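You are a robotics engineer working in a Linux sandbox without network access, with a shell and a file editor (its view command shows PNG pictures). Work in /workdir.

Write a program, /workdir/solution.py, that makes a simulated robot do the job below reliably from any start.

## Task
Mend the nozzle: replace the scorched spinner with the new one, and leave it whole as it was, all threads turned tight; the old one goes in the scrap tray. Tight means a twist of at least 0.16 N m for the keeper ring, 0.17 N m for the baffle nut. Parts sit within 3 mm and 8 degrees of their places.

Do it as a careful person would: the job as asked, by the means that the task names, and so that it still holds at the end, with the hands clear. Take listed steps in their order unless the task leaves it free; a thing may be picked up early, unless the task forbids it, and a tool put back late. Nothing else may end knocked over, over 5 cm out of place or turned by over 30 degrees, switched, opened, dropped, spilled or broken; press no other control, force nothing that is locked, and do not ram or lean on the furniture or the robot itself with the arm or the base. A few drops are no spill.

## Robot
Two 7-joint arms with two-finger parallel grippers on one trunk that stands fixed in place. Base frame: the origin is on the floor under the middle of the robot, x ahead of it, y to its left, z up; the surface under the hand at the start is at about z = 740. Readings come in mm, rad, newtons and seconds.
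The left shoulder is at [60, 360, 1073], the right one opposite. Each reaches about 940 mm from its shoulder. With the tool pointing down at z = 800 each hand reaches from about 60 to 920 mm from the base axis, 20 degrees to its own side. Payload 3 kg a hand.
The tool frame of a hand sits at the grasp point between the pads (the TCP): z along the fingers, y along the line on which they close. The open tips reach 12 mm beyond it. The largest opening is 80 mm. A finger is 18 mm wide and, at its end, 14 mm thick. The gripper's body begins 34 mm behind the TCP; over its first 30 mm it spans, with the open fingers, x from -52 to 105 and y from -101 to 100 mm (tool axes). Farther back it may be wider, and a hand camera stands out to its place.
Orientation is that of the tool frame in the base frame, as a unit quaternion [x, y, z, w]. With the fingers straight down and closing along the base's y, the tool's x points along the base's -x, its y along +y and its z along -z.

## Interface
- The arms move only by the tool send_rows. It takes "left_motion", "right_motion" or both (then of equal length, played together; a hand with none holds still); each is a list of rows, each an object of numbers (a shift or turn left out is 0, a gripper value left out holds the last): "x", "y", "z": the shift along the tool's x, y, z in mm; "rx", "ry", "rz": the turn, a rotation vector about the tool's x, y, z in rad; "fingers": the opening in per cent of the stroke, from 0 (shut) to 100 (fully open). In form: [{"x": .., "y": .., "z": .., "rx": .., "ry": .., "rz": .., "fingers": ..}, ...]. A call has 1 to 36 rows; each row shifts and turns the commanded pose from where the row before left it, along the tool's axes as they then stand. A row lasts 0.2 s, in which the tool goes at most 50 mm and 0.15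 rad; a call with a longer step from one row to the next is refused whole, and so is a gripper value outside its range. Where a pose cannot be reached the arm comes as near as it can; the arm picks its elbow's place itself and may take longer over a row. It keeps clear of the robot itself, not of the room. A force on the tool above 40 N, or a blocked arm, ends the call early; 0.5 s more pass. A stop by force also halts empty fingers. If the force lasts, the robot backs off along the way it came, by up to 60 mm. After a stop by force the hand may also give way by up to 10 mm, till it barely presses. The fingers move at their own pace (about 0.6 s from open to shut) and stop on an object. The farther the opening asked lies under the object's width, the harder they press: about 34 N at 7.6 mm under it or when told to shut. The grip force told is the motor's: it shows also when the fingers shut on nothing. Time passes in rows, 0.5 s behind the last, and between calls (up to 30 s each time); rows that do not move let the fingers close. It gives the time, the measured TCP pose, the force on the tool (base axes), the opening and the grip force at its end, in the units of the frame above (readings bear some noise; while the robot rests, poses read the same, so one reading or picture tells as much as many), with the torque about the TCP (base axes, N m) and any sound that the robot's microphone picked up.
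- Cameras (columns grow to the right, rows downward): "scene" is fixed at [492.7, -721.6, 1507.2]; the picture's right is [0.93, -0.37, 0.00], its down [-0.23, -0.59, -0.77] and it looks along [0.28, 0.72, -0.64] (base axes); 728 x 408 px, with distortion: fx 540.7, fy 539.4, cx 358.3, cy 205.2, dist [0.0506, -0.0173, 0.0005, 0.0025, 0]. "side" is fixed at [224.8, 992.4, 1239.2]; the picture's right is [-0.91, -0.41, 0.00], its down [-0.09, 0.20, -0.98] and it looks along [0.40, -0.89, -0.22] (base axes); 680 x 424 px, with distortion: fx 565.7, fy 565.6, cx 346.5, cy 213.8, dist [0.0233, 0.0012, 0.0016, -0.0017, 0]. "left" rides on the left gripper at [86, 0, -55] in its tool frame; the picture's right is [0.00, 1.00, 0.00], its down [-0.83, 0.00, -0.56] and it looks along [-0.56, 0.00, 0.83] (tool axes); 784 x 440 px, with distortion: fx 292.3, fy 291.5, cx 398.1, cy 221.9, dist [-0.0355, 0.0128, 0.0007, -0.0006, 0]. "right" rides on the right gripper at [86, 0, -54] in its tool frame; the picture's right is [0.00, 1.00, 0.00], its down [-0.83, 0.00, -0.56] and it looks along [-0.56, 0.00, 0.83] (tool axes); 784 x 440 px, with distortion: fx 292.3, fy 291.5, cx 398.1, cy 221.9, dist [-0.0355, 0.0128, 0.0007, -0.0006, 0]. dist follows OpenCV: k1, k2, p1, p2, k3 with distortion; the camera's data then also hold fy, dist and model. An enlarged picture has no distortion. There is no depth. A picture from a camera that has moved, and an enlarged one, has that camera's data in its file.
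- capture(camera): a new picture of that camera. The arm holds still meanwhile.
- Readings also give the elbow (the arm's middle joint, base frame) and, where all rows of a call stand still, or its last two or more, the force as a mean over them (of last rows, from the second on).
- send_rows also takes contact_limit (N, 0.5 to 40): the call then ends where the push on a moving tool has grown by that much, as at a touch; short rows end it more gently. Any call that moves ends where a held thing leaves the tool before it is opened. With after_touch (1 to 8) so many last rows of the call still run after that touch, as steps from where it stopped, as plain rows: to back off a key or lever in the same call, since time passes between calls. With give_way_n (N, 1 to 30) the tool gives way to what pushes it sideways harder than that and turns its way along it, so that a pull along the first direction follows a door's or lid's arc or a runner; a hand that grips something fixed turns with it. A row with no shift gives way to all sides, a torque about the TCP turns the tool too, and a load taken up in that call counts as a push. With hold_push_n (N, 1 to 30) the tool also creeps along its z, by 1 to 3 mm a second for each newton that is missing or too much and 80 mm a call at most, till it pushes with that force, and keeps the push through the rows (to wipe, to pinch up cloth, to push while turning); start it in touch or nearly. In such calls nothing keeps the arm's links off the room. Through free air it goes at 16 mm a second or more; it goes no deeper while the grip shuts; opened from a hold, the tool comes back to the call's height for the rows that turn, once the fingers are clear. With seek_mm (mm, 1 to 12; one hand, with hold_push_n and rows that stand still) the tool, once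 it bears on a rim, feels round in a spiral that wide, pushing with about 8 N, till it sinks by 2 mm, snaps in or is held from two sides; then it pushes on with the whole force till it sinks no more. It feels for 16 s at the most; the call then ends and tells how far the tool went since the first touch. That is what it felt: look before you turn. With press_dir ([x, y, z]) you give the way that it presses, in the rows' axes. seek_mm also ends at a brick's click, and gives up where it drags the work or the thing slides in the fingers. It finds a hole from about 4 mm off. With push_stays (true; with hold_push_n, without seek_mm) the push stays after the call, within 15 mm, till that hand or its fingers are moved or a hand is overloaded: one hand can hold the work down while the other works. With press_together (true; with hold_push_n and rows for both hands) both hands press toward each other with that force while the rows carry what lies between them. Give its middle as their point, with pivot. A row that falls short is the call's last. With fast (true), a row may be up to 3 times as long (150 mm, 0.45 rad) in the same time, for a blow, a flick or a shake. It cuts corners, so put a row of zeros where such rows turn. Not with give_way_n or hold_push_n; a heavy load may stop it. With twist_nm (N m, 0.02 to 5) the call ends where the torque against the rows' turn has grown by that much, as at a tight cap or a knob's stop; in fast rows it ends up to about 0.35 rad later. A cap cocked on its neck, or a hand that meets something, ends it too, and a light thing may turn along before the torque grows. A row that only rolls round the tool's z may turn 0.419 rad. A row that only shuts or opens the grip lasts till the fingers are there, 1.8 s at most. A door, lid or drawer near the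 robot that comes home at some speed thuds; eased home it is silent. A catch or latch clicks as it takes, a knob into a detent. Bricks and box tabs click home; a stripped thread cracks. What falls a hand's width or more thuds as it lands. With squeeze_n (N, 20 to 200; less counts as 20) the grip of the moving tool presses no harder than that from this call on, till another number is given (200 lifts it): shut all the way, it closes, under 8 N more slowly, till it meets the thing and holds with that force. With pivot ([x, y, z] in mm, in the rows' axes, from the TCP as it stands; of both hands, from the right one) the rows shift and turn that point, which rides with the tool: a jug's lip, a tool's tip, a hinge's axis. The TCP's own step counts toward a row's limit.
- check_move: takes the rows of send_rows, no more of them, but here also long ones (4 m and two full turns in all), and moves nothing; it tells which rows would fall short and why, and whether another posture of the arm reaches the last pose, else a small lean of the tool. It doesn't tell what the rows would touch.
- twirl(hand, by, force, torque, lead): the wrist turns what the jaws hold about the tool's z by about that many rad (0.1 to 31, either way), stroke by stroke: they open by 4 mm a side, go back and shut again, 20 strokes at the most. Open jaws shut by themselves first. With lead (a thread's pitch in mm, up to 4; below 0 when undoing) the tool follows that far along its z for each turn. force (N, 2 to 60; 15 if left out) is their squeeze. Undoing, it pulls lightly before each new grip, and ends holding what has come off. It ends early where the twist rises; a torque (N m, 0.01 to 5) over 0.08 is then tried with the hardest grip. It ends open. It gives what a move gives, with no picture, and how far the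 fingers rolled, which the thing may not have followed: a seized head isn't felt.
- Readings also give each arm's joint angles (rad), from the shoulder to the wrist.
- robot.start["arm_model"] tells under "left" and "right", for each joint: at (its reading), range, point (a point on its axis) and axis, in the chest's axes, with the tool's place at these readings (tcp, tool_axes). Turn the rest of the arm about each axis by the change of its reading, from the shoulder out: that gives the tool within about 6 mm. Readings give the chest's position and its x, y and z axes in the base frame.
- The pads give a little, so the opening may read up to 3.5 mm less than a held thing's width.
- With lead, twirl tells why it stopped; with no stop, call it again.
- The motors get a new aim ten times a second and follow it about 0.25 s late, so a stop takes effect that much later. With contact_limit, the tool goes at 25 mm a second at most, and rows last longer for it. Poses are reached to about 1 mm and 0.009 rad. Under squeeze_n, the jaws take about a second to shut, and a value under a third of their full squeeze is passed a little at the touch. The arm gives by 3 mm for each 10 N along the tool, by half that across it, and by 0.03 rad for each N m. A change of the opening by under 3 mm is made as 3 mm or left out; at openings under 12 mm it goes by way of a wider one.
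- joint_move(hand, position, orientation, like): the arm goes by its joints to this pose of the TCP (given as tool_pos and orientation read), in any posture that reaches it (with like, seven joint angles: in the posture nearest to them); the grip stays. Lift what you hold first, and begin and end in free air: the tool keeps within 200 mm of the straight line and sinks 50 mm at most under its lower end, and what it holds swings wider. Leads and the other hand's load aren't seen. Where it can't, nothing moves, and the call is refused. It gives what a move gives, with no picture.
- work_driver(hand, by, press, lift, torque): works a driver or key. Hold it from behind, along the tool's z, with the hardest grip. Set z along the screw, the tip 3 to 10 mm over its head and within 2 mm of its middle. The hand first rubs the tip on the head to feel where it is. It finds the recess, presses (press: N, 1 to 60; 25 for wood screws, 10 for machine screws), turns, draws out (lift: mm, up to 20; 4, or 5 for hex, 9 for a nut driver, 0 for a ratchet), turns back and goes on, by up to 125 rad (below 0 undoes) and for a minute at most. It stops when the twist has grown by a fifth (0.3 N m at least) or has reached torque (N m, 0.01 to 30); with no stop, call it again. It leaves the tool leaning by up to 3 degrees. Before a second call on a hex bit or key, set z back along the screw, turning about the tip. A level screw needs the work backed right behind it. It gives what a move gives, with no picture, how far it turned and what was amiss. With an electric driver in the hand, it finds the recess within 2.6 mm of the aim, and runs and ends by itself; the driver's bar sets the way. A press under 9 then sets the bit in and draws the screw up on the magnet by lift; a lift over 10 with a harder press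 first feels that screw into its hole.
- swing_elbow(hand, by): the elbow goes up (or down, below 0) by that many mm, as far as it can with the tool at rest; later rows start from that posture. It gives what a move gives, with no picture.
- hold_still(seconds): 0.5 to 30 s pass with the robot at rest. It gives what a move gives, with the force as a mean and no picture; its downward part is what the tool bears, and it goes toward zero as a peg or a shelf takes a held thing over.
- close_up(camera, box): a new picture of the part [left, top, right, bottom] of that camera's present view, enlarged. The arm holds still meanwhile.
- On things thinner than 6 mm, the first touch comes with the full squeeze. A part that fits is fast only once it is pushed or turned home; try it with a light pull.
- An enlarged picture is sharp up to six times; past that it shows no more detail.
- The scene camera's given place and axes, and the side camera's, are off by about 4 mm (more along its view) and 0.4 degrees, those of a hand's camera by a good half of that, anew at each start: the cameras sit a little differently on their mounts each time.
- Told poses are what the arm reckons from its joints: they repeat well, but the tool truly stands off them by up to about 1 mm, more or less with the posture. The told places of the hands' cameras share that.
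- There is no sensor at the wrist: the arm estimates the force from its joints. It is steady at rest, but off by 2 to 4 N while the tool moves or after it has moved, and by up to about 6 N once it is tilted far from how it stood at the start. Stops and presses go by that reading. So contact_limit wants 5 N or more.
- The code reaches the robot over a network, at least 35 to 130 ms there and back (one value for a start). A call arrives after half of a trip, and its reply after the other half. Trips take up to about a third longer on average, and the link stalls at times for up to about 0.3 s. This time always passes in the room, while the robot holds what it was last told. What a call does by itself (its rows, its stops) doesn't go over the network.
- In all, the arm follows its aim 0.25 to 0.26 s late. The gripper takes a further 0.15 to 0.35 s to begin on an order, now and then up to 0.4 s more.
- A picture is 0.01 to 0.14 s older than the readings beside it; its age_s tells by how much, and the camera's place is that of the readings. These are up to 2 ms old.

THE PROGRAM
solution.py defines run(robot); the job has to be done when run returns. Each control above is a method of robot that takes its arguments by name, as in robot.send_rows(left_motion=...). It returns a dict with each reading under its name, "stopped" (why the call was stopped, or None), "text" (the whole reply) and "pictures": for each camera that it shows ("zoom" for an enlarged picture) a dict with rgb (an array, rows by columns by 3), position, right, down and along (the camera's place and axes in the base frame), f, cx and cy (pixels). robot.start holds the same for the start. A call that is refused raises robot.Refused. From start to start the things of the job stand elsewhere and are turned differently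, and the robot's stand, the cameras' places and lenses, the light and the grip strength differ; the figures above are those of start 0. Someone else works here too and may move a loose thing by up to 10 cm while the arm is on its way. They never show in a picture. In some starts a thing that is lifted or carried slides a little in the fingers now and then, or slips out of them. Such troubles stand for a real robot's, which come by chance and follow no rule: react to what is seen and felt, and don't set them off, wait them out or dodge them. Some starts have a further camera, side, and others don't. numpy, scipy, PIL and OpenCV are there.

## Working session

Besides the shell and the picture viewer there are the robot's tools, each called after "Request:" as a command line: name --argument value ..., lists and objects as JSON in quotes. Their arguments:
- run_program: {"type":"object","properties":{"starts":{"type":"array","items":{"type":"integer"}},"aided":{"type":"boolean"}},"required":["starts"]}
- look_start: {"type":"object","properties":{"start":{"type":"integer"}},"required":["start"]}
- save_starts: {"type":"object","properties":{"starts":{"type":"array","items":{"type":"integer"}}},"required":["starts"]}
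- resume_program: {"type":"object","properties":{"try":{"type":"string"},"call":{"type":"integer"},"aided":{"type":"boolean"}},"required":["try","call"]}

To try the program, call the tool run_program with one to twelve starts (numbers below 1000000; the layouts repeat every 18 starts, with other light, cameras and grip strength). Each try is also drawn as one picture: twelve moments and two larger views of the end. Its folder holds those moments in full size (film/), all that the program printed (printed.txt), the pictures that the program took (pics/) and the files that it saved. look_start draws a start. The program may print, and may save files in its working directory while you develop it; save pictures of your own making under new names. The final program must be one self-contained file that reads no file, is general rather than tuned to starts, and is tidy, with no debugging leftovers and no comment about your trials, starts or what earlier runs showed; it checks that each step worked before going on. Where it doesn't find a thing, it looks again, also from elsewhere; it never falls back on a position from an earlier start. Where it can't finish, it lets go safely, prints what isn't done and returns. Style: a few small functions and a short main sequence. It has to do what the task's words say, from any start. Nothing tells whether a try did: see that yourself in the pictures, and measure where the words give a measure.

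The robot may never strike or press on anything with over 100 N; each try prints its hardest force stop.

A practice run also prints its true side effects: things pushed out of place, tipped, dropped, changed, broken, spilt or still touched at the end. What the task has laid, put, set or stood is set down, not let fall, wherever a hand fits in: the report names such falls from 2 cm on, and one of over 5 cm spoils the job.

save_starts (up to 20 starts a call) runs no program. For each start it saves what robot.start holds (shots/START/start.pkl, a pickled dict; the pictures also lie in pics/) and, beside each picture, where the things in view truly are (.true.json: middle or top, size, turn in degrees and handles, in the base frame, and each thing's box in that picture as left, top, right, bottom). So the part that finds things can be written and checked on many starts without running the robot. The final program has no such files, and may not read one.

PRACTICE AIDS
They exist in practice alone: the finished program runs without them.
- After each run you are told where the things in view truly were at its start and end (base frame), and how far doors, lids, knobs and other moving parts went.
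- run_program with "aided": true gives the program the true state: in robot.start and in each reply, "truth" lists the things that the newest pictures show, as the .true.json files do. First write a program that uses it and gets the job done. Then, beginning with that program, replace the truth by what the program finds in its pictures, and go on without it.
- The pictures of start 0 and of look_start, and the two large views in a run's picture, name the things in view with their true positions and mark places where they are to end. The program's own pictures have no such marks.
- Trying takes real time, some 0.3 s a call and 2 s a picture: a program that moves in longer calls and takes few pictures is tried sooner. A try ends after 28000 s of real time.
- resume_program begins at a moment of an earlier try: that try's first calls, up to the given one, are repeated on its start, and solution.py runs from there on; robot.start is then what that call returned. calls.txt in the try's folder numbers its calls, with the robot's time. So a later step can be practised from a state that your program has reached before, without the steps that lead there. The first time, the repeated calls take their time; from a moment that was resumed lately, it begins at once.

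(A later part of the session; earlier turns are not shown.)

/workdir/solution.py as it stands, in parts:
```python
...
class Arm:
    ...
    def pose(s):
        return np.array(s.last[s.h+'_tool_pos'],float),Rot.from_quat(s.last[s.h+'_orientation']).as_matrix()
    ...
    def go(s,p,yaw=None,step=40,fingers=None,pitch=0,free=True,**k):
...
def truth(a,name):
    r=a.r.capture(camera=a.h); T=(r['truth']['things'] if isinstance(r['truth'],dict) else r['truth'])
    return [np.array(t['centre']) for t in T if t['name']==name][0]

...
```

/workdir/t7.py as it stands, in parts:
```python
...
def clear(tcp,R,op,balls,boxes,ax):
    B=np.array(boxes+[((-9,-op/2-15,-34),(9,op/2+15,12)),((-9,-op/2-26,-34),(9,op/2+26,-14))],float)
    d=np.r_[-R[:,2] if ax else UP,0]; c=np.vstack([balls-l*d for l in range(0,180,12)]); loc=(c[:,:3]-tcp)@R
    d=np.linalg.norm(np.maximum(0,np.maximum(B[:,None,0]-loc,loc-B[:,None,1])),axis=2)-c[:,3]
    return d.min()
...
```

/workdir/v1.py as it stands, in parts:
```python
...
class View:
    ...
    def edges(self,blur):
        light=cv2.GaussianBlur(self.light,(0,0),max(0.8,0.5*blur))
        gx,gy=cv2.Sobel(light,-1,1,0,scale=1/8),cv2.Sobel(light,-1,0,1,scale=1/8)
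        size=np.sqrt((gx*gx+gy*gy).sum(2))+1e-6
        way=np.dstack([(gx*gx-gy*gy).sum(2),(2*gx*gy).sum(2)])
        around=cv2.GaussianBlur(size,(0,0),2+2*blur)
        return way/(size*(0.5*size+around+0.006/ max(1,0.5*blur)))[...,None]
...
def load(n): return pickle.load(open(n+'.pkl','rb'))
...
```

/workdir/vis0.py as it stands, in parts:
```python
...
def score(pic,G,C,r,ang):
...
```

```bash
cd /workdir && cat > main.py <<'EOF'
"""Mend the fog nozzle: swap its scorched spinner for the new one and rebuild the head.

Lengths are in mm and angles in rad. The place of a part is the middle of its underside.
Every step first looks at its part, then does the next thing that is missing, and is
repeated until a look shows that it is done.
"""
from dataclasses import dataclass

import cv2
import numpy as np
from scipy.spatial.transform import Rotation

UP = np.array([0.0, 0.0, 1.0])
TABLE = 740.0        # height of the bench, until it has been felt
HEAD_TOP = 185.0     # top of the baffle nut over the bench
TIP = 12.5           # reach of the fingertips beyond the TCP
REACH = 835.0        # level distance from the shoulder at which a hand still works
TWISTS = (0.35, 0.28, 0.22)    # N m; the lower ones serve where the pads slip first
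SEEN = 0.55          # edge score from which a part counts as seen
LOOKOUTS = ((560, -130), (520, 90), (600, -380), (700, -150), (400, -130))
ALL, NEAR, FAR = (-180, 180), (-75, 75), (80, 280)    # arcs in degrees; 0 faces the camera

# The hand as boxes in the tool frame: body, its upper half, side box, camera, wrist.
HAND_BOXES = [((-22, -102, -70), (22, 102, -32)), ((-32, -102, -150), (32, 102, -70)),
              ((-53, -18, -100), (0, 18, -40)), ((0, -18, -100), (112, 18, -45)),
              ((-46, -46, -260), (46, 46, -100))]
# The nozzle as balls (x along its handle, y, height, radius): body, handle, bail, foot.
NOZZLE_BALLS = np.array([(0, 0, h, 30) for h in range(10, 170, 15)]
                        + [(x, 0, 64 - x / 6, 18) for x in range(30, 86, 9)]
                        + [(x, y, 50, 9) for x in range(-54, 1, 9) for y in (-32, 32)]
                        + [(-54, y, 48, 8) for y in range(-24, 25, 12)]
                        + [(x, y, 0, 12) for x in (-30, 0, 30) for y in (-40, 40)], float)
TRAY_BALLS = np.array([(x, y, 24, 6) for x in range(-60, 61, 10) for y in (-50, 50)]
                      + [(x, y, 24, 6) for x in (-65, 65) for y in range(-50, 51, 10)], float)


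class Mishap(Exception):
    """A step went wrong, but may be tried again."""


@dataclass(eq=False)
class Part:
    name: str
    width: float
    height: float
    seat: float             # its underside over the bench when it is home on the nozzle
    grip: float             # the TCP over its underside when it is held
    edges: tuple            # its visible circles: (radius, height, arc)
    pitch: float = 0.0      # of its thread
    thread: float = 0.0     # how far over the seat its thread begins
    at: np.ndarray = None   # where it was last seen or put
    fast: bool = False      # tightened or snapped home


def make_parts():
    spinner = ((14.1, 9, ALL), (23.5, 8.9, NEAR), (23.5, 0.5, NEAR))
    return (Part('rubber bumper', 59, 54, 116, 41,
                 ((28.7, 53.9, ALL), (20.6, 52.2, ALL), (22.6, 54, FAR))),
            Part('baffle nut', 25, 12, 173, 15,
                 ((3.4, 12, ALL), (12, 11.7, FAR), (12.1, 0.3, NEAR)), 1.0, 6.1),
            Part('baffle disc', 35, 8, 165, 14,
                 ((17, 8, FAR), (17.5, 7.6, NEAR), (4.6, 8, ALL), (17.5, 0.6, NEAR))),
            Part('keeper ring', 38, 15, 149.3, 21,
                 ((14.1, 15, ALL), (14.1, 15, ALL), (18.7, 14.9, ALL), (18.7, 0.3, NEAR)), 1.5, 5.2),
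            Part('scorched spinner', 47, 16, 140, 14.5, spinner),
            Part('new spinner', 47, 16, 140, 14.5, spinner))


# ---------------------------------------------------------------- pictures

def level(a, b):
    """Distance between places as seen from above."""
    return np.linalg.norm((np.asarray(a) - b)[..., :2], axis=-1)


def grid(centre, reach, step):
    axes = [np.arange(-int(r / step), int(r / step) + 1) * step for r in reach]
    return centre + np.stack(np.meshgrid(*axes, indexing='ij'), -1)


class View:
    """One picture, with the camera that took it."""

    def __init__(self, picture, shift):
        self.camera = picture
        self.eye = np.asarray(picture['position']) + shift
        self.light = np.log(picture['rgb'].astype(np.float32) + 15)

    def project(self, points):
        camera, ray = self.camera, points - self.eye
        depth = np.maximum(ray @ camera['along'], 1.0)
        x, y = ray @ camera['right'] / depth, ray @ camera['down'] / depth
        if 'dist' in camera:
            k1, k2, p1, p2, _ = camera['dist']
            r2 = x * x + y * y
            gain = 1 + k1 * r2 + k2 * r2 * r2
            x, y = (x * gain + 2 * p1 * x * y + p2 * (r2 + 2 * x * x),
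                    y * gain + 2 * p2 * x * y + p1 * (r2 + 2 * y * y))
        return np.stack([camera['cx'] + camera['f'] * x,
                         camera['cy'] + camera.get('fy', camera['f']) * y], -1).astype(np.float32)

    def colours(self, points):
        """Log red, green and blue at a table of points; 0 outside the picture."""
        return cv2.remap(self.light, self.project(points), None, cv2.INTER_LINEAR)

    def edge_field(self, blur):
        """Direction (as a doubled angle) and local prominence of the edges."""
        blur = max(0.8, blur / 2)
        light = cv2.GaussianBlur(self.light, (0, 0), blur)
        gx, gy = cv2.Sobel(light, -1, 1, 0) / 8, cv2.Sobel(light, -1, 0, 1) / 8
        size = np.sqrt((gx * gx + gy * gy).sum(2)) + 1e-6
        way = np.dstack([(gx * gx - gy * gy).sum(2), (2 * gx * gy).sum(2)])
        usual = cv2.GaussianBlur(size, (0, 0), 1 + 4 * blur) + 0.006 / blur
        return way / (size * (size / 2 + usual))[..., None]

    def match(self, edges, places, slack):
        """How well the circles, give or take `slack`, lie on edges at each of the places."""
        to_eye = self.eye - places
        field = self.edge_field(slack * self.camera['f'] / np.linalg.norm(to_eye.mean(0)))
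        facing = np.arctan2(to_eye[:, 1:2], to_eye[:, :1])
        votes = []
        for radius, height, (first, last) in edges:
            angle = facing + np.radians(np.arange(first + 5, last, 10))
            ring = np.stack([radius * np.cos(angle), radius * np.sin(angle), height + 0 * angle], -1)
            pixels = self.project(places[:, None] + ring)
            tx, ty = np.moveaxis(np.gradient(pixels, axis=1), -1, 0)
            a, b = np.moveaxis(cv2.remap(field, pixels, None, cv2.INTER_LINEAR), -1, 0)
            votes.append((a * (ty * ty - tx * tx) - 2 * b * tx * ty) / (tx * tx + ty * ty + 1e-9))
        return np.hstack(votes).mean(1)


def fit(views, edges, guess, reach):
    """The place within `reach` (x, y, z) of the guess where the circles fit best; its score."""
    for step in (1.0, 0.4, 0.15):
        places = grid(guess, reach, step).reshape(-1, 3)
        scores = np.mean([view.match(edges, places, step) for view in views], 0)
        guess, reach = places[scores.argmax()], np.minimum(reach, 2.5 * step)
    return guess, scores.max()


def bench_map(height):
    """Points 2 mm apart over all of the bench that the hands reach."""
    return grid(np.array([620, -100, height]), (330, 520, 0), 2.0)[:, :, 0]


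def tint(view, table, points):
    """The colours at the points, less the bench's own colour; nan outside the picture."""
    everywhere = view.colours(bench_map(table)[::4, ::4])
    colours = view.colours(points)
    colours[colours[..., 0] < 2.5] = np.nan
    return colours - np.median(everywhere[everywhere[..., 0] > 2.5], axis=0)


def is_bare(tints):
    return (np.abs(tints[..., 0] - tints[..., 2]) < 0.22) & (np.abs(tints[..., 1]) < 0.5)


def likely_places(view, table, part, height):
    """The few places at that height where a wide picture looks most like the part."""
    tops = bench_map(height + part.edges[0][1])
    tints = tint(view, table, tops)
    covered = np.float32(~is_bare(tints) & ~np.isnan(tints[..., 0]))
    size = int(part.width / 2)
    places = bench_map(height)[cv2.blur(covered, (size, size)) > 0.3][:32000]
    if len(places):
        scores = view.match(part.edges, places, 2.0)
        for _ in range(4):
            best = places[scores.argmax()]
            if scores.max() > 0.2:
                yield best
            scores[level(places, best) < 20] = 0


def tray_outline(view, table):
    """Middle and turn of the yellow tray, and how much of it shows (1 for all)."""
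    points = bench_map(table + 17)
    red, green, blue = np.moveaxis(tint(view, table, points), -1, 0)
    yellow = np.uint8((green - blue > 0.55) & (red - green < 0.75 * (green - blue)))
    yellow = cv2.morphologyEx(yellow, cv2.MORPH_OPEN, np.ones((3, 3)))
    outlines = cv2.findContours(yellow, cv2.RETR_EXTERNAL, cv2.CHAIN_APPROX_NONE)[0]
    if not outlines:
        return None, 0.0, 0.0
    columns, rows = max(outlines, key=cv2.contourArea)[:, 0].T
    middle, (a, b), turn = cv2.minAreaRect(np.float32(points[rows, columns, :2]))
    shown = min(max(a, b) / 130, min(a, b) / 100)
    return np.array([*middle, table + 4]), np.radians(turn if a > b else turn + 90), shown


def handle_direction(views, foot):
    """The turn at which a dark bar stands out from the nozzle's body."""
    bar = np.array([[(x, y, 62) for x in range(44, 90, 4)] for y in (0, -6, 6, -30, 30)], float)
    turns = np.radians(np.arange(0, 360, 3))
    contrast = []
    for turn in turns:
        points = foot + bar @ Rotation.from_euler('z', turn).as_matrix().T
        shades = [view.colours(points)[..., 1] for view in views]
        contrast.append(sum(np.mean(s[3:].max(0) - s[:3].max(0)) for s in shades))
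    return turns[np.argmax(contrast)]
EOF
cat > t9.py <<'EOF'
from main import *
import pickle,json,time
np.set_printoptions(suppress=True,precision=2,linewidth=200)
P=make_parts(); tiles=[]
for i in range(18):
    S=pickle.load(open(f'shots/{i}/start.pkl','rb')); T={}
    for cam in ('scene','right','left'):
        T.update({t['name']:t for t in json.load(open(f'shots/{i}/pics/000_{cam}.true.json'))['things']})
    N=np.array(T['baffle nut']['centre']); Sp=np.array(T['spinner']['centre']); vs=[]
    for cam in ('right','left'):
        v=View(S['pictures'][cam],0); vs.append(v); t0=time.time()
        a=[int(level(p,N)) for p in likely_places(v,740,P[0],856)]; b=[int(level(p,Sp)) for p in likely_places(v,740,P[5],740)]
        c,turn,shown=tray_outline(v,740)
        print(i,cam,a,b,(c-T['scrap']['top'])[:2] if c is not None else None,round((np.degrees(turn)-T['scrap']['yaw']+90)%180-90),round(shown,2),round(time.time()-t0,1),np.degrees(handle_direction([v],N*[1,1,0]+740*UP)).round())
    t=tint(vs[0],740,bench_map(740)); im=(np.exp(vs[0].colours(bench_map(740)))-15).clip(0,255).astype(np.uint8); im[is_bare(t)]//=3; tiles.append(im[::-1,::-1])
cv2.imwrite('pics/a.png',np.vstack([np.hstack(tiles[i:i+4]) for i in range(0,16,4)])[...,::-1])
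EOF
python3 t9.py
```

```text
0 right [0, 157, 46, 426] [1, 250, 228, 158] [1.8 1.4] 1 1.03 0.6 234.0
0 left [2, 117, 47, 400] [3, 345, 148, 104] [ 1.4 -3.8] 1 1.06 0.4 315.0
1 right [2, 365, 171, 121] [1, 287, 261, 290] [-0.59  1.22] 0 1.05 0.5 15.0
1 left [2, 92, 194, 395] [1, 126, 160, 304] [ 3.58 -0.71] 0 1.03 0.5 246.0
2 right [4, 208, 388, 104] [3, 153, 133, 130] [-3.62  1.82] -1 1.06 0.5 234.0
2 left [2, 114, 261, 51] [1, 285, 87, 183] [ 2.63 -2.99] -1 1.05 0.5 99.0
3 right [0, 192, 95, 414] [3, 226, 241, 172] [1.03 1.92] 0 1.03 0.4 240.0
3 left [2, 117, 375, 370] [2, 383, 183, 112] [ 2.97 -2.51] 0 1.04 0.5 237.0
4 right [0, 269, 164, 389] [43, 225, 313, 229] [1.51 2.35] 0 1.06 0.5 243.0
4 left [2, 123, 325, 264] [2, 296, 102, 198] [ 3.05 -0.08] 0 1.04 0.7 99.0
5 right [2, 156, 139, 212] [5, 105, 153, 139] [-1. -1.] 0 1.02 0.6 234.0
5 left [8, 112, 231, 43] [6, 280, 85, 221] [ 0.5 -8.5] 0 1.05 0.5 303.0
6 right [4, 187, 133, 80] [5, 367, 169, 228] [7.82 0.03] 0 1.08 0.6 240.0
6 left [2, 101, 396, 52] [370, 237, 406, 205] [-0.69 -0.71] 0 1.04 0.4 111.0
7 right [62, 359, 2, 564] [4, 276, 467, 60] [-3.2  0.6] 0 1.13 0.5 18.0
7 left [4, 123, 291, 56] [4, 201, 378, 127] [-2.3 -3.1] 0 1.04 0.5 237.0
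8 right [2, 268, 625, 366] [2, 297, 479, 205] [1.27 4.16] 0 1.12 0.6 30.0
8 left [4, 122, 240, 161] [3, 408, 205, 494] [2.75 0.86] 0 1.08 0.5 327.0
9 right [4, 329, 229, 275] [5, 199, 216, 403] [-3.6 -1.8] 0 1.09 0.6 243.0
9 left [2, 126, 95, 256] [3, 336, 126, 267] [3. 1.] 0 1.08 0.6 246.0
10 right [2, 148, 234, 198] [3, 214, 382, 123] [0.37 2.38] 0 1.05 0.5 240.0
10 left [6, 102, 244, 41] [224, 343, 122, 393] [ 2.62 -5.06] 1 1.04 0.5 249.0
11 right [170, 364, 152, 63] [2, 303, 122, 58] [-0.17 -0.91] 0 1.05 0.4 36.0
11 left [6, 335, 136, 254] [147, 396, 154, 84] [-1.15 -1.15] 0 1.06 0.5 240.0
12 right [2, 263, 110, 42] [3, 364, 222, 212] [-3.12 -0.53] 0 1.14 0.5 243.0
12 left [6, 127, 260, 62] [3, 381, 184, 145] [-0.88  0.53] 0 1.03 0.5 318.0
13 right [2, 128, 90, 402] [1, 255, 237, 402] [1.61 2.42] 0 1.05 0.4 243.0
13 left [5, 137, 277, 353] [3, 487, 232, 201] [ 2.32 -3.11] 0 1.04 0.5 240.0
14 right [4, 210, 152, 529] [6, 244, 175, 125] [ 4.86 -3.35] 0 1.04 0.4 240.0
14 left [2, 122, 352, 280] [2, 342, 226, 130] [ 3.98 -1.85] 1 1.07 0.4 237.0
15 right [7, 144, 190, 394] [6, 407, 308, 482] [ 7.99 10.89] 0 1.08 0.4 12.0
15 left [131, 255, 126, 94] [2, 328, 256, 450] [ 8.52 -1.05] 1 1.06 0.4 336.0
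16 right [4, 110, 91, 275] [3, 283, 222, 309] [-2.91  0.58] 0 1.11 0.5 27.0
16 left [0, 116, 352, 216] [1, 250, 443, 304] [ 1.81 -2.15] 0 1.04 0.5 234.0
17 right [2, 158, 385, 120] [3, 189, 122, 141] [ 0.22 -1.01] 0 1.07 0.4 243.0
17 left [2, 126, 267, 55] [1, 356, 129, 168] [ 3.75 -0.64] 1 1.08 0.3 237.0
```

View /workdir/pics/a.png

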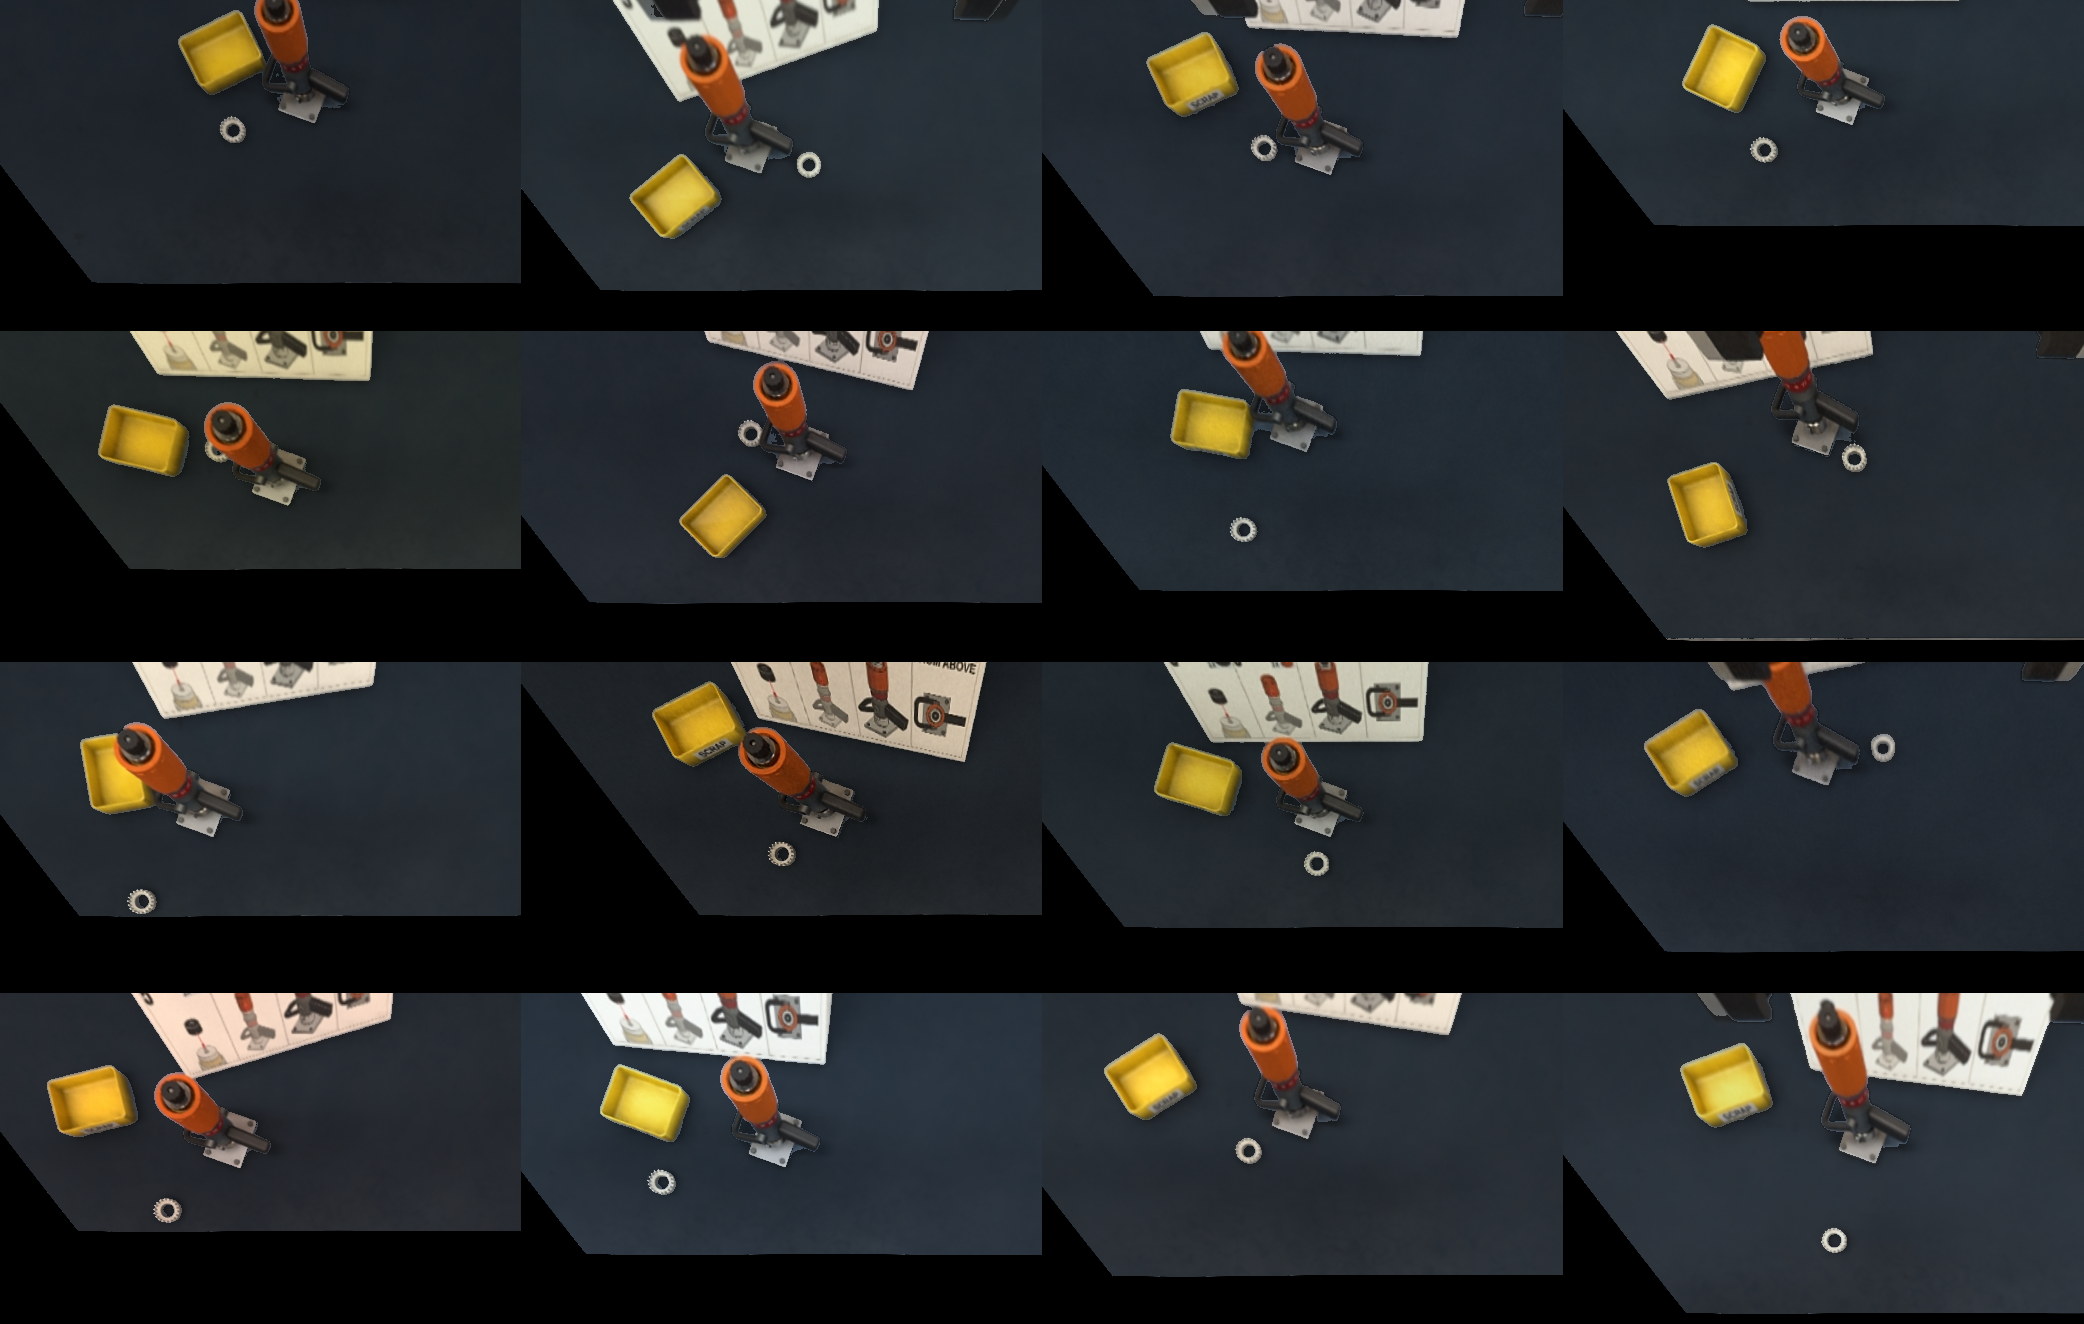

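```bash
cd /workdir && python3 - <<'EOF'
s=open('main.py').read()
s=s[:s.index('def handle_direction')]
s+='''def handle_direction(views, foot):
    """The turn at which a dark bar stands out from the nozzle's body."""
    bar = np.array([[(x, y, 64) for x in range(44, 90, 4)] for y in (0, -6, 6, -26, 26)], float)
    turns = np.radians(np.arange(0, 360, 2))
    contrast = []
    for turn in turns:
        points = foot + Rotation.from_euler('z', turn).apply(bar.reshape(-1, 3)).reshape(bar.shape)
        shades = [view.colours(points)[..., 2] for view in views]
        contrast.append(sum(np.maximum(s[3:].min(0) - s[:3].max(0), 0).mean() for s in shades))
    return turns[np.argmax(contrast)]


# ---------------------------------------------------------------- hands

def attitude(yaw, lean=0.0):
    """Tool axes: pointing down, turned by `yaw`, then leant about the closing line."""
    return Rotation.from_euler('ZY', [yaw, np.pi + lean]).as_matrix()


def rotation_between(a, b):
    return Rotation.from_matrix(a.T @ b).as_rotvec()


class Hand:
    """One arm. Rows start from the commanded pose, so that is tracked beside the measured one."""

    def __init__(self, robot, side):
        self.robot, self.side = robot, side
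        self.sign = 1 if side == 'left' else -1
        self.shoulder = np.array([60.0, 360 * self.sign, 1073])
        self.middle_yaw = -1.2 * self.sign
        self.camera_shift = np.zeros(3)
        self.load = None
        self.read(robot.start, resync=True)

    def read(self, reply, resync=False):
        self.position = np.array(reply[self.side + '_tool_pos'], float)
        self.axes = Rotation.from_quat(reply[self.side + '_orientation']).as_matrix()
        self.gap = reply[self.side + '_finger_gap']
        self.text, self.stopped = reply['text'], reply['stopped']
        if resync or self.stopped or 'out of reach' in self.text:
            self.aim, self.aim_axes = self.position, self.axes

    def yaw(self):
        turn = np.arctan2(-self.aim_axes[0, 1], self.aim_axes[1, 1]) - self.middle_yaw
        return self.middle_yaw + (turn + np.pi) % (2 * np.pi) - np.pi

    def lean(self):
        return np.arcsin(self.aim_axes[2, 0])

    def rows(self, stops, step):
        """Rows that lead through the stops (place, yaw, lean), each with the pose it ends in."""
        place, axes, yaw, lean = self.aim, self.aim_axes, self.yaw(), self.lean()
        for goal, goal_yaw, goal_lean in stops:
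            swing = abs(goal_yaw - yaw) + abs(goal_lean - lean) + 0.03
            count = int(max(np.linalg.norm(goal - place) / step, swing / 0.14)) + 1
            for line in np.linspace([*place, yaw, lean], [*goal, goal_yaw, goal_lean], count + 1)[1:]:
                after = attitude(*line[3:])
                values = [*(line[:3] - place) @ axes, *rotation_between(axes, after)]
                place, axes, (yaw, lean) = line[:3], after, line[3:]
                yield dict(zip(('x', 'y', 'z', 'rx', 'ry', 'rz'), map(float, values))), place, axes

    def send(self, rows, resync=False, **options):
        self.read(self.robot.send_rows(**{self.side + '_motion': rows}, **options), resync)
        if self.load and ('left the tool' in self.text or self.gap < self.load_gap - 3):
            raise Mishap('it slipped out of the fingers')
        if 'out of reach' in self.text:
            raise Mishap('the arm does not reach there')

    def feel(self, place, yaw=None, lean=None, step=40, **options):
        """Move in a straight line; True if something stopped the hand on the way."""
        stop = place, self.yaw() if yaw is None else yaw, self.lean() if lean is None else lean
        path = list(self.rows([stop], step))
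        for i in range(0, len(path), 36):
            _, self.aim, self.aim_axes = path[i:i + 36][-1]
            self.send([row for row, _, _ in path[i:i + 36]], **options)
            if self.stopped:
                return True
        self.aim = self.aim + (self.position - self.aim) / 2
        drift = rotation_between(self.aim_axes, self.axes)
        self.aim_axes = self.aim_axes @ Rotation.from_rotvec(drift / 2).as_matrix()
        return False

    def move(self, place, yaw=None, lean=None, step=40, **options):
        if self.feel(place, yaw, lean, step, **options):
            raise Mishap('the hand met something')

    def route(self, place, yaw, lean, clear):
        """Stops that lead out along the tool to the height `clear`, across, and in again."""
        def raised(point, axes):
            return point + axes[:, 2] * max(0, clear - point[2]) / axes[2, 2]
        return [(raised(self.aim, self.aim_axes), self.yaw(), self.lean()),
                (raised(place, attitude(yaw, lean)), yaw, lean), (place, yaw, lean)]

    def reaches(self, stops):
        rows = [row for row, _, _ in self.rows(stops, 100)]
        joined = []
        for i in range(0, len(rows), 3):
            shift, axes = np.zeros(3), np.eye(3)
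            for row in rows[i:i + 3]:
                values = list(row.values())
                shift, axes = shift + axes @ values[:3], axes @ Rotation.from_rotvec(values[3:]).as_matrix()
            joined.append(dict(zip(row, map(float, [*shift, *Rotation.from_matrix(axes).as_rotvec()]))))
        return 'fall short' not in self.robot.check_move(**{self.side + '_motion': joined})['text']

    def open(self, gap):
        self.load = None
        self.send([{'fingers': min(100.0, gap / 0.8)}])

    def close_on(self, part, width):
        self.send([{'fingers': 0.0}], squeeze_n=200)
        if not width - 3.5 < self.gap < width + 2:
            raise Mishap(f'the fingers closed to {self.gap} mm, not on the part')
        self.load, self.load_gap = part, self.gap

    def twirl(self, **options):
        self.read(self.robot.twirl(hand=self.side, force=30, **options), resync=True)

    def look(self):
        picture = self.robot.capture(camera=self.side)['pictures'][self.side]
        return View(picture, self.axes @ self.camera_shift)

    def close_up(self, wide, part, place, margin):
        """An enlarged picture of the part and the margin round it, or None if it is out of sight."""
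        corners = grid(place + part.height / 2 * UP, (1, 1, 1), 1.0)
        corners = corners[1, 1, 1] + (corners - corners[1, 1, 1]) * (
            part.width / 2 + margin, part.width / 2 + margin, part.height / 2 + 3)
        pixels = wide.project(corners.reshape(-1, 3))
        size = np.array(wide.light.shape[1::-1])
        half = np.clip(np.ptp(pixels, axis=0) / size, 1 / 6, 1).max() * size / 2
        middle = np.clip((pixels.min(0) + pixels.max(0)) / 2, half, size - half)
        box = [int(v) for v in (*(middle - half), *(middle + half))]
        picture = self.robot.close_up(camera=self.side, box=box)['pictures']['zoom']
        return View(picture, self.axes @ self.camera_shift)


def clearance(place, axes, gap, balls, table):
    """The least room round the hand while it comes in along its own axis to the place."""
    fingers = [((-9, -gap / 2 - 15, -34), (9, gap / 2 + 15, TIP)),
               ((-9, -gap / 2 - 26, -34), (9, gap / 2 + 26, -14))]
    low, high = np.array(HAND_BOXES + fingers, float).transpose(1, 0, 2)[:, :, None, None]
    centres = (balls[:, :3] - place) @ axes + np.arange(0, 200, 15)[:, None, None] * UP
    outside = np.maximum(0, np.maximum(low - centres, centres - high))
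    lowest = np.minimum(low * axes[2], high * axes[2]).sum(-1)[:len(HAND_BOXES)].min()
    return min((np.linalg.norm(outside, axis=-1) - balls[:, 3]).min(), place[2] + lowest - table)


# ---------------------------------------------------------------- the bench

class Bench:
    """The hands, and what is known of the things before them."""

    def __init__(self, robot):
        self.left, self.right = Hand(robot, 'left'), Hand(robot, 'right')
        self.parts = make_parts()
        self.bumper, self.nut, self.disc, self.keeper, self.old, self.new = self.parts
        self.table = TABLE
        self.foot = None        # where the nozzle's axis meets the bench
        self.handle = 0.0       # turn of the nozzle's handle
        self.tray = None        # middle of its floor, and its turn
        self.bare = False       # which points of the bench map were seen to be bare

    def on_nozzle(self, part):
        return level(part.at, self.foot) < 15 and part.at[2] > self.table + 100

    def seat(self, part):
        return self.foot + part.seat * UP

    def obstacles(self, but):
        def placed(balls, origin, turn):
            return np.c_[origin + Rotation.from_euler('z', turn).apply(balls[:, :3]), balls[:, 3]]
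        balls = [placed(NOZZLE_BALLS, self.foot, self.handle)]
        if self.tray:
            balls.append(placed(TRAY_BALLS, self.tray[0] - 4 * UP, self.tray[1]))
        for part in self.parts:
            if part is not but and part.at is not None:
                balls.append([[*(part.at + (part.height - part.width / 3) * UP), part.width / 2 + 2]])
        return np.vstack(balls)


def clear_height(bench, hand):
    return bench.table + HEAD_TOP + 20 + (hand.load_drop if hand.load else TIP)


def travel(bench, hand, place, yaw, lean=0.0):
    """Bring the hand to a pose: over everything, and warily wherever it is lower."""
    out, entry, goal = hand.route(place, yaw, lean, clear_height(bench, hand))
    if level(hand.aim, place) > 8 or abs(yaw - hand.yaw()) + abs(lean - hand.lean()) > 0.1:
        if np.linalg.norm(out[0] - hand.aim) > 1:
            hand.move(*out, step=20)
        hand.move(*entry)
    if place[2] < hand.aim[2] - 1 and place[2] < entry[0][2] - 1:
        hand.move(*goal, step=5, contact_limit=10)
    else:
        hand.move(*goal, step=20)


def rest(bench, hand):
    place = np.array([400, 470 * hand.sign, bench.table + 350])
    if np.linalg.norm(hand.aim - place) > 20:
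        travel(bench, hand, place, 0.0)


def use(bench, hand):
    """Clear the bench for one hand."""
    rest(bench, bench.left if hand is bench.right else bench.right)
    return hand


def plan(bench, hand, part, place, height, gap, leans=(0.0, 0.35, -0.35, 0.7)):
    """A pose with the TCP `height` over the place that has room round it and is in reach."""
    balls, poses = bench.obstacles(but=part), []
    facing = np.arctan2(*(place - hand.shoulder)[1::-1])
    for lean in leans:
        tcp = place + (height + TIP * (np.cos(lean) - 1) + 9 * np.sin(abs(lean))) * UP
        for yaw in hand.middle_yaw + np.arange(-2.7, 2.71, 0.15):
            axes = attitude(yaw, lean)
            room = clearance(tcp, axes, gap, balls, bench.table)
            if room > 1 and level(tcp - 190 * axes[:, 2], hand.shoulder) < 805:
                cost = -min(room, 14) + 10 * abs(lean) + 3 * (lean != 0) + abs(yaw - facing)
                poses.append((cost, tcp, yaw, lean))
    for _, tcp, yaw, lean in sorted(poses, key=lambda pose: pose[0])[:60]:
        if hand.reaches(hand.route(tcp, yaw, lean, clear_height(bench, hand))):
            return tcp, yaw, lean
    raise Mishap('no pose of the hand has room there')


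# ---------------------------------------------------------------- finding things

def survey(bench):
    """Wide pictures of the bench, from one lookout after another."""
    hand = use(bench, bench.right)
    for x, y in LOOKOUTS:
        travel(bench, hand, np.array([x, y, bench.table + 340]), 0.0, 0.15)
        view = hand.look()
        bench.bare = bench.bare | is_bare(tint(view, bench.table, bench_map(bench.table)))
        note_tray(bench, view)
        yield view


def note_tray(bench, view):
    middle, turn, shown = tray_outline(view, bench.table)
    if 0.95 < shown < 1.25:
        bench.tray = middle, turn
    return 0.95 < shown < 1.25


def is_itself(bench, part, view, place):
    """The two spinners have one shape, but the scorched one is brown."""
    if part not in (bench.old, bench.new):
        return True
    angle = np.linspace(0, 2 * np.pi, 40)[None]
    red, _, blue = np.median(view.colours(
        place + np.stack([17 * np.cos(angle), 17 * np.sin(angle), 9 + 0 * angle], -1))[0], 0)
    return (red - blue > 0.42) == (part is bench.old)


def search(bench, part, height):
    """Look all over the bench for a part that stands at that height; True if it was found."""
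    for wide in survey(bench):
        for guess in likely_places(wide, bench.table, part, height):
            view = bench.right.close_up(wide, part, guess, 15)
            place, score = fit([view], part.edges, guess, (6, 6, 4))
            if score > SEEN and is_itself(bench, part, view, place):
                part.at = fit([view], part.edges, [*place[:2], height], (6, 6, 0))[0]
                return True
    return False


def inspect(bench, hand, part):
    """Measure the part from just over its last place; returns the yaw and lean of a grip, or None."""
    if bench.on_nozzle(part):
        yaw, lean, guess, reach = 0.0, 0.0, bench.seat(part) + 8 * UP, (1, 1, 12)
        travel(bench, hand, bench.seat(part) + (part.height + 55) * UP, yaw)
    else:
        tcp, yaw, lean = plan(bench, hand, part, part.at, grip_height(bench, part), part.width + 16)
        guess, reach = part.at, (14, 14, 0)
        travel(bench, hand, tcp - 55 * attitude(yaw, lean)[:, 2], yaw, lean)
    view = hand.close_up(hand.look(), part, guess, 14)
    place, score = fit([view], part.edges, guess, reach)
    if score > SEEN and is_itself(bench, part, view, place):
        part.at = place
        return yaw, lean
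    return None


def nearest_hand(bench, place):
    if level(place, bench.right.shoulder) < max(REACH, level(place, bench.left.shoulder)):
        return bench.right
    return bench.left


def find(bench, part, hand=None):
    """Leave a hand just over the part, wherever it is now; returns that hand and its attitude."""
    for _ in range(3):
        if part.at is not None:
            looker = use(bench, hand or nearest_hand(bench, part.at))
            seen = inspect(bench, looker, part)
            if seen:
                return looker, *seen
        hand = None
        if not search(bench, part, bench.table):
            part.at = bench.seat(part)
    raise Mishap('it is nowhere to be seen')


def find_nozzle(bench, nut):
    """See the nozzle, feel its height and axis, and set the hand's camera right by them."""
    hand, bumper = bench.right, bench.bumper
    if not search(bench, bumper, bench.table + bumper.seat):
        raise Mishap('the nozzle is nowhere to be seen')
    top = bumper.at + (HEAD_TOP - bumper.seat) * UP
    travel(bench, hand, top + 60 * UP, 0.0)
    views = [hand.close_up(hand.look(), bumper, bumper.at + 8 * UP, 10)]
    edges = bumper.edges + tuple((r, h + nut.seat - bumper.seat, arc) for r, h, arc in nut.edges[:1])
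    travel(bench, hand, top + 22 * UP, 0.0)
    views.append(hand.close_up(hand.look(), bumper, bumper.at + 8 * UP, 10))
    seen, score = fit(views, edges, bumper.at, (9, 9, 6))
    if score < SEEN - 0.1:
        raise Mishap('the head of the nozzle is not clear to see')
    top[:2] = seen[:2]
    hand.open(0)
    if not hand.feel(top + (TIP - 8) * UP, step=1.5, contact_limit=6):
        raise Mishap('the top of the nozzle was not felt')
    top[2] = hand.position[2] - TIP
    bench.table, wides = top[2] - HEAD_TOP, []
    for yaw, across in ((np.pi / 2, 0), (0.0, 1)):
        hand.move(top + 60 * UP, yaw)
        hand.open(nut.width + 20)
        wides.append(hand.look())
        hand.move(top + (nut.grip - nut.height) * UP, step=5, contact_limit=10)
        hand.close_on(nut, nut.width)
        top[across] = hand.position[across]
        hand.open(nut.width + 20)
        hand.move(hand.aim + 25 * UP)
    bench.foot = top - HEAD_TOP * UP
    bench.handle = handle_direction(wides, bench.foot)
    hand.camera_shift = hand.camera_shift + (bench.seat(bumper) - seen) @ attitude(0.0)
    for part in bench.parts[:-1]:
        part.at, part.fast = bench.seat(part), True
    return True


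# ---------------------------------------------------------------- handling

def by_wall(bench, part):
    """Off the nozzle the rubber bumper stays round only if it is held by its wall."""
    return part is bench.bumper and not bench.on_nozzle(part)


def grip_height(bench, part):
    return part.height + 1 if by_wall(bench, part) else part.grip


def grasp(bench, hand, part, yaw, lean):
    """Close the fingers on a part that has just been found."""
    axes, wall = attitude(yaw, lean), by_wall(bench, part)
    middle = np.array([*bench.foot[:2], part.at[2]]) if bench.on_nozzle(part) else part.at
    width = 9.5 if wall else part.width
    tcp = middle + (grip_height(bench, part) + TIP * (np.cos(lean) - 1) + 9 * np.sin(abs(lean))) * UP
    tcp = tcp + 25 * wall * axes[:, 1]
    hand.open(width + 15)
    hand.move(tcp - 25 * axes[:, 2], yaw, lean, step=10, contact_limit=10)
    hand.move(tcp, yaw, lean, step=4, contact_limit=8)
    hand.close_on(part, width)
    offset = (middle - hand.position) @ axes
    hand.load_offset = np.array([offset[0], -25 * wall, offset[2]])
    hand.load_lean, hand.load_drop = lean, hand.position[2] - middle[2]


def unscrew(hand, part):
    for _ in range(8):
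        hand.twirl(by=-31, lead=-part.pitch)
        if 'come off' in hand.text and hand.gap < part.width + 2:
            part.fast = False
            return
    hand.load = None
    raise Mishap('it does not come off its thread')


def lift(bench, hand, part):
    """Take the gripped part off the nozzle, or off the bench."""
    if bench.on_nozzle(part):
        if part.pitch:
            unscrew(hand, part)
        part.fast = False
        hand.move(np.array([*hand.aim[:2], clear_height(bench, hand)]), step=5, contact_limit=30)
    else:
        hand.move(hand.aim - 20 * hand.aim_axes[:, 2], step=10)


def free_spot(bench, part, hands):
    """The nearest bare place to the nozzle with room for the hands that will work there."""
    points = bench_map(bench.table)
    room = 2 * cv2.distanceTransform(np.pad(np.uint8(bench.bare), 1), cv2.DIST_L2, 3)[1:-1, 1:-1]
    good = (room > 90) & (level(points, bench.foot) > 190) & (points[..., 0] < bench.foot[0])
    for other in bench.parts:
        if other is not part and other.at is not None:
            good &= level(points, other.at) > (135 if bench.bumper in (part, other) else 95)
    for hand in hands:
        good &= (level(points, hand.shoulder) < 700) & (level(points, hand.shoulder) > 380)
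    if bench.tray:
        good &= level(points, bench.tray[0]) > 160
    if not good.any():
        raise Mishap('there is no room on the bench')
    return points[good][level(points[good], bench.foot).argmin()]


def set_down(bench, hand, part, spot, leans):
    """Lower the held part till it stands on the spot, and let go."""
    gap = hand.gap + 12
    tcp, yaw, lean = plan(bench, hand, part, spot, hand.load_drop, part.width + 12, leans)
    axes, slant = attitude(yaw, lean), part.width / 2 * abs(np.sin(lean - hand.load_lean))
    tcp = tcp - hand.load_offset[1] * axes[:, 1]
    travel(bench, hand, tcp - (16 + slant) * axes[:, 2], yaw, lean)
    if not hand.feel(tcp + 10 * axes[:, 2], step=2, contact_limit=6):
        raise Mishap('the bench was not felt')
    part.at = np.array([*(hand.position + axes @ hand.load_offset)[:2], spot[2]])
    hand.open(gap)
    hand.move(hand.aim - 30 * axes[:, 2], step=10)


def park(bench, hand, part, also=None):
    spot = free_spot(bench, part, {hand, also or bench.right})
    set_down(bench, hand, part, spot, (hand.load_lean,))


def insert(bench, hand, part):
    """Lower the held part over the nozzle's axis as far as it goes, and let go."""
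    offset = attitude(0.0) @ hand.load_offset
    travel(bench, hand, bench.foot + (HEAD_TOP + 20) * UP - offset, 0.0)
    guess = hand.position + offset
    view = hand.close_up(hand.look(), part, guess, 8)
    place, score = fit([view], part.edges, guess, (9, 3, 9))
    if score < SEEN - 0.2:
        raise Mishap('it does not sit well in the fingers')
    if np.linalg.norm(place - guess) > 1.5:
        offset = place - hand.position
    end = bench.seat(part) + part.thread * UP - offset
    if part is bench.bumper:
        end[2] = bench.table + HEAD_TOP + TIP + 2
    hand.move(bench.foot + (HEAD_TOP + 8) * UP - offset, step=5)
    hand.feel(end - (part is not bench.bumper) * 3 * UP, step=2, contact_limit=6)
    if hand.position[2] > end[2] + 1.8:
        hand.send([{}] * 3, resync=True, hold_push_n=8, seek_mm=5)
    if hand.position[2] > end[2] + 4:
        hand.move(hand.aim + 10 * UP, step=5)
        raise Mishap('it does not go over the stem')
    part.at, part.fast = bench.seat(part), False
    hand.open(hand.gap + 12)


def tighten(bench, hand, part):
    """Turn the gripped part down its thread until the twist asked for is felt twice."""
    lowest = bench.seat(part) + part.grip * UP
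    hand.load, firm, idle = None, 0, 0
    for _ in range(10):
        hand.twirl(by=31 if idle == 0 else 4, lead=part.pitch, torque=TWISTS[min(max(idle - 1, 0), 2)])
        firm = firm + 1 if 'torque asked for' in hand.text else 0
        if firm == 2:
            return
        idle += not firm and hand.position[2] < lowest[2] - 0.5
        hand.move(np.array([*lowest[:2], max(lowest[2], hand.position[2])]), lean=0.0)
    raise Mishap('it does not turn tight')


def press_home(bench, hand, part):
    """Push the gripped bumper down until it snaps onto its seat."""
    depth = part.at[2] - bench.seat(part)[2] + 12
    if not hand.feel(hand.aim - depth * UP, step=1, contact_limit=24):
        print('the bumper met no firm stop')
    hand.open(80)


def empty_hands(bench):
    """After a mishap: set down what is still held, and lift the hands clear."""
    for hand in (bench.right, bench.left):
        part = hand.load
        if part and hand.gap < hand.load_gap - 3:
            part.at, hand.load = None, None
        elif part and part.fast:
            hand.open(hand.gap + 12)
        elif part:
            park(bench, hand, part)
        if hand.aim[2] < clear_height(bench, hand):
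            hand.open(max(hand.gap + 6, 20))
            hand.move(*hand.route(hand.aim, 0.0, 0.0, clear_height(bench, hand))[0], step=10)


# ---------------------------------------------------------------- the job

def take_off(bench, part):
    hand, yaw, lean = find(bench, part)
    if not bench.on_nozzle(part):
        return True
    grasp(bench, hand, part, yaw, lean)
    lift(bench, hand, part)
    park(bench, hand, part)


def scrap(bench, part):
    if not bench.tray and not any(bench.tray for _ in survey(bench)):
        raise Mishap('the tray is nowhere to be seen')
    bringer = nearest_hand(bench, bench.tray[0])
    near = part.at is not None and level(part.at, bringer.shoulder) < 780
    hand, yaw, lean = find(bench, part, bringer if near and not bench.on_nozzle(part) else None)
    if level(part.at, bench.tray[0]) < 50:
        return True
    grasp(bench, hand, part, yaw, lean)
    lift(bench, hand, part)
    if hand is not bringer:
        return park(bench, hand, part, also=bringer)
    toward = np.arctan2(*(bench.tray[0] - hand.shoulder)[1::-1])
    lookout = bench.tray[0] - 90 * np.array([np.cos(toward), np.sin(toward), 0])
    travel(bench, hand, np.array([*lookout[:2], clear_height(bench, hand)]), toward)
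    if not note_tray(bench, hand.look()):
        bench.tray = None
        raise Mishap('the tray is not where it was')
    set_down(bench, hand, part, bench.tray[0], (0.0, -0.2, -0.35, 0.35, 0.7))


def put_on(bench, part):
    hand, yaw, lean = find(bench, part)
    if not bench.on_nozzle(part):
        grasp(bench, hand, part, yaw, lean)
        lift(bench, hand, part)
        return park(bench, hand, part) if lean or hand is bench.left else insert(bench, hand, part)
    high = part.at[2] - bench.seat(part)[2]
    if high < 1.5 and (part.fast or not (part.pitch or part is bench.bumper)):
        return True
    grasp(bench, hand, part, yaw, lean)
    if part is bench.bumper:
        press_home(bench, hand, part)
    elif part.pitch and not part.fast:
        tighten(bench, hand, part)
    else:
        lift(bench, hand, part)
        return park(bench, hand, part)
    part.fast = True


def until_done(step, bench, part):
    for _ in range(10):
        try:
            if step(bench, part):
                return True
        except Mishap as mishap:
            print(f'{part.name}: {mishap}')
            empty_hands(bench)
    return False


def run(robot):
    bench = Bench(robot)
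    head = [bench.bumper, bench.nut, bench.disc, bench.keeper]
    steps = [(find_nozzle, bench.nut), *((take_off, part) for part in head), (scrap, bench.old),
             *((put_on, part) for part in [bench.new, *head[::-1]])]
    while steps and until_done(steps[0][0], bench, steps[0][1]):
        steps.pop(0)
    for hand in (bench.right, bench.left):
        rest(bench, hand)
    for step, part in steps:
        print('Not done:', step.__name__.replace('_', ' '), '-', part.name)
'''
open('main.py','w').write(s)
EOF
cat > debug.py <<'EOF'


# ======================= development logging only =======================
import pickle as _pk, sys as _sys, time as _time
np.set_printoptions(suppress=True, precision=2, linewidth=200)
class _Spy:
    def __init__(s, r): s._r=r; s.start=r.start; s.Refused=r.Refused; s.truth={}; s.n=0; s.t=0; s.last=r.start
    def __getattr__(s, name):
        def call(**k):
            rep=getattr(s._r,name)(**k); s.n+=1
            T=rep.get('truth'); T=T.get('things') if isinstance(T,dict) else T
            if T is not None and name in('capture','close_up'): s.truth={t['name']:t for t in T}
            if name=='check_move':
                if 'short' in rep['text']: print('      check:',rep['text'][:130])
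                return rep
            s.t=rep.get('time',s.t); s.last=rep
            if name in('capture','close_up'): return rep
            h=k.get('hand') or ('left' if 'left_motion' in k else 'right')
            R=Rotation.from_quat(rep[h+'_orientation']).as_matrix()
            x=' / '.join(l for l in rep['text'].split('\n') if not l.startswith(('left_','right_','chest','time','right joints','left joints')))
            x=x.replace("the force on the tool changed by as much as was asked; the commanded pose now lies on the row's line, as far along as the tool got",'touch')
            o={a:(len(b) if 'motion' in a else b) for a,b in k.items() if a!='hand'}
            print('    #%d %.0fs %s'%(s.n,s.t,name[:5]),*['%s=%s'%(a[:5],b) for a,b in o.items()],rep[h+'_tool_pos'],'yaw %.2f lean %.2f'%(np.arctan2(-R[0,1],R[1,1]),np.arcsin(R[2,0])),'F',rep[h+'_ft_force'],'gap',rep[h+'_finger_gap'],('>> '+x) if x else '')
            return rep
        return call
_fit=fit; _N=[0]; _ctx=[None,None]
def fit(views,edges,guess,reach):
    place,score=_fit(views,edges,guess,reach); part=_sys._getframe(1).f_locals.get('part'); who=_sys._getframe(1).f_code.co_name
    name=part.name if part else 'rubber bumper'; t=_spy.truth.get({'new spinner':'spinner'}.get(name,name)); _N[0]+=1
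    tr=None if t is None else np.array(t['centre'])-(t['size'][2]/2 if not part else part.height/2)*UP
    print('  FIT%d'%_N[0],who,name,place,'score %.2f'%score,'d_guess',place-guess,'' if t is None else 'err %s tilt %s yaw %s'%(place-tr,t['tilt'],t['yaw']))
    if SAVE: _pk.dump(dict(views=[(v.camera,v.eye) for v in views],edges=edges,guess=guess,reach=reach,place=place,score=score,name=name,who=who,truth=t),open('fit%03d.pkl'%_N[0],'wb'))
    return place,score
def _trace(f):
    def g(bench,*a,**k):
        print('%s%s'%('' if f.__name__ in('take_off','scrap','put_on','find_nozzle') else ' ',f.__name__),*[x.name for x in a if isinstance(x,Part)],'#%d'%_spy.n)
        r=f(bench,*a,**k)
        if f.__name__=='find_nozzle': print(' NOZZLE',bench.foot,'handle',np.degrees(bench.handle),'shift',bench.right.camera_shift,'tray',bench.tray)
        if f.__name__=='plan': print('  plan',r)
        return r
    g.__name__=f.__name__; return g
for _n in 'take_off scrap put_on find_nozzle search grasp lift park insert tighten press_home empty_hands plan'.split(): globals()[_n]=_trace(globals()[_n])
_is=is_itself
def is_itself(bench,part,view,place):
    if part in (bench.old,bench.new):
        a=np.linspace(0,6.28,40)[None]; c=np.median(view.colours(place+np.stack([17*np.cos(a),17*np.sin(a),9+0*a],-1))[0],0); print('  COLOUR',part.name,c,'r-b %.2f'%(c[0]-c[2]))
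    return _is(bench,part,view,place)
_run=run; SAVE=True
def run(robot):
    global _spy
    _spy=_Spy(robot); t0=_time.time(); _run(_spy); print('END sim %.0f s, real %.0f s, cpu %.0f'%(_spy.t,_time.time()-t0,_time.process_time()))
EOF
cat main.py debug.py > solution.py; python3 -c "import solution"
```

```text
(no output)
```

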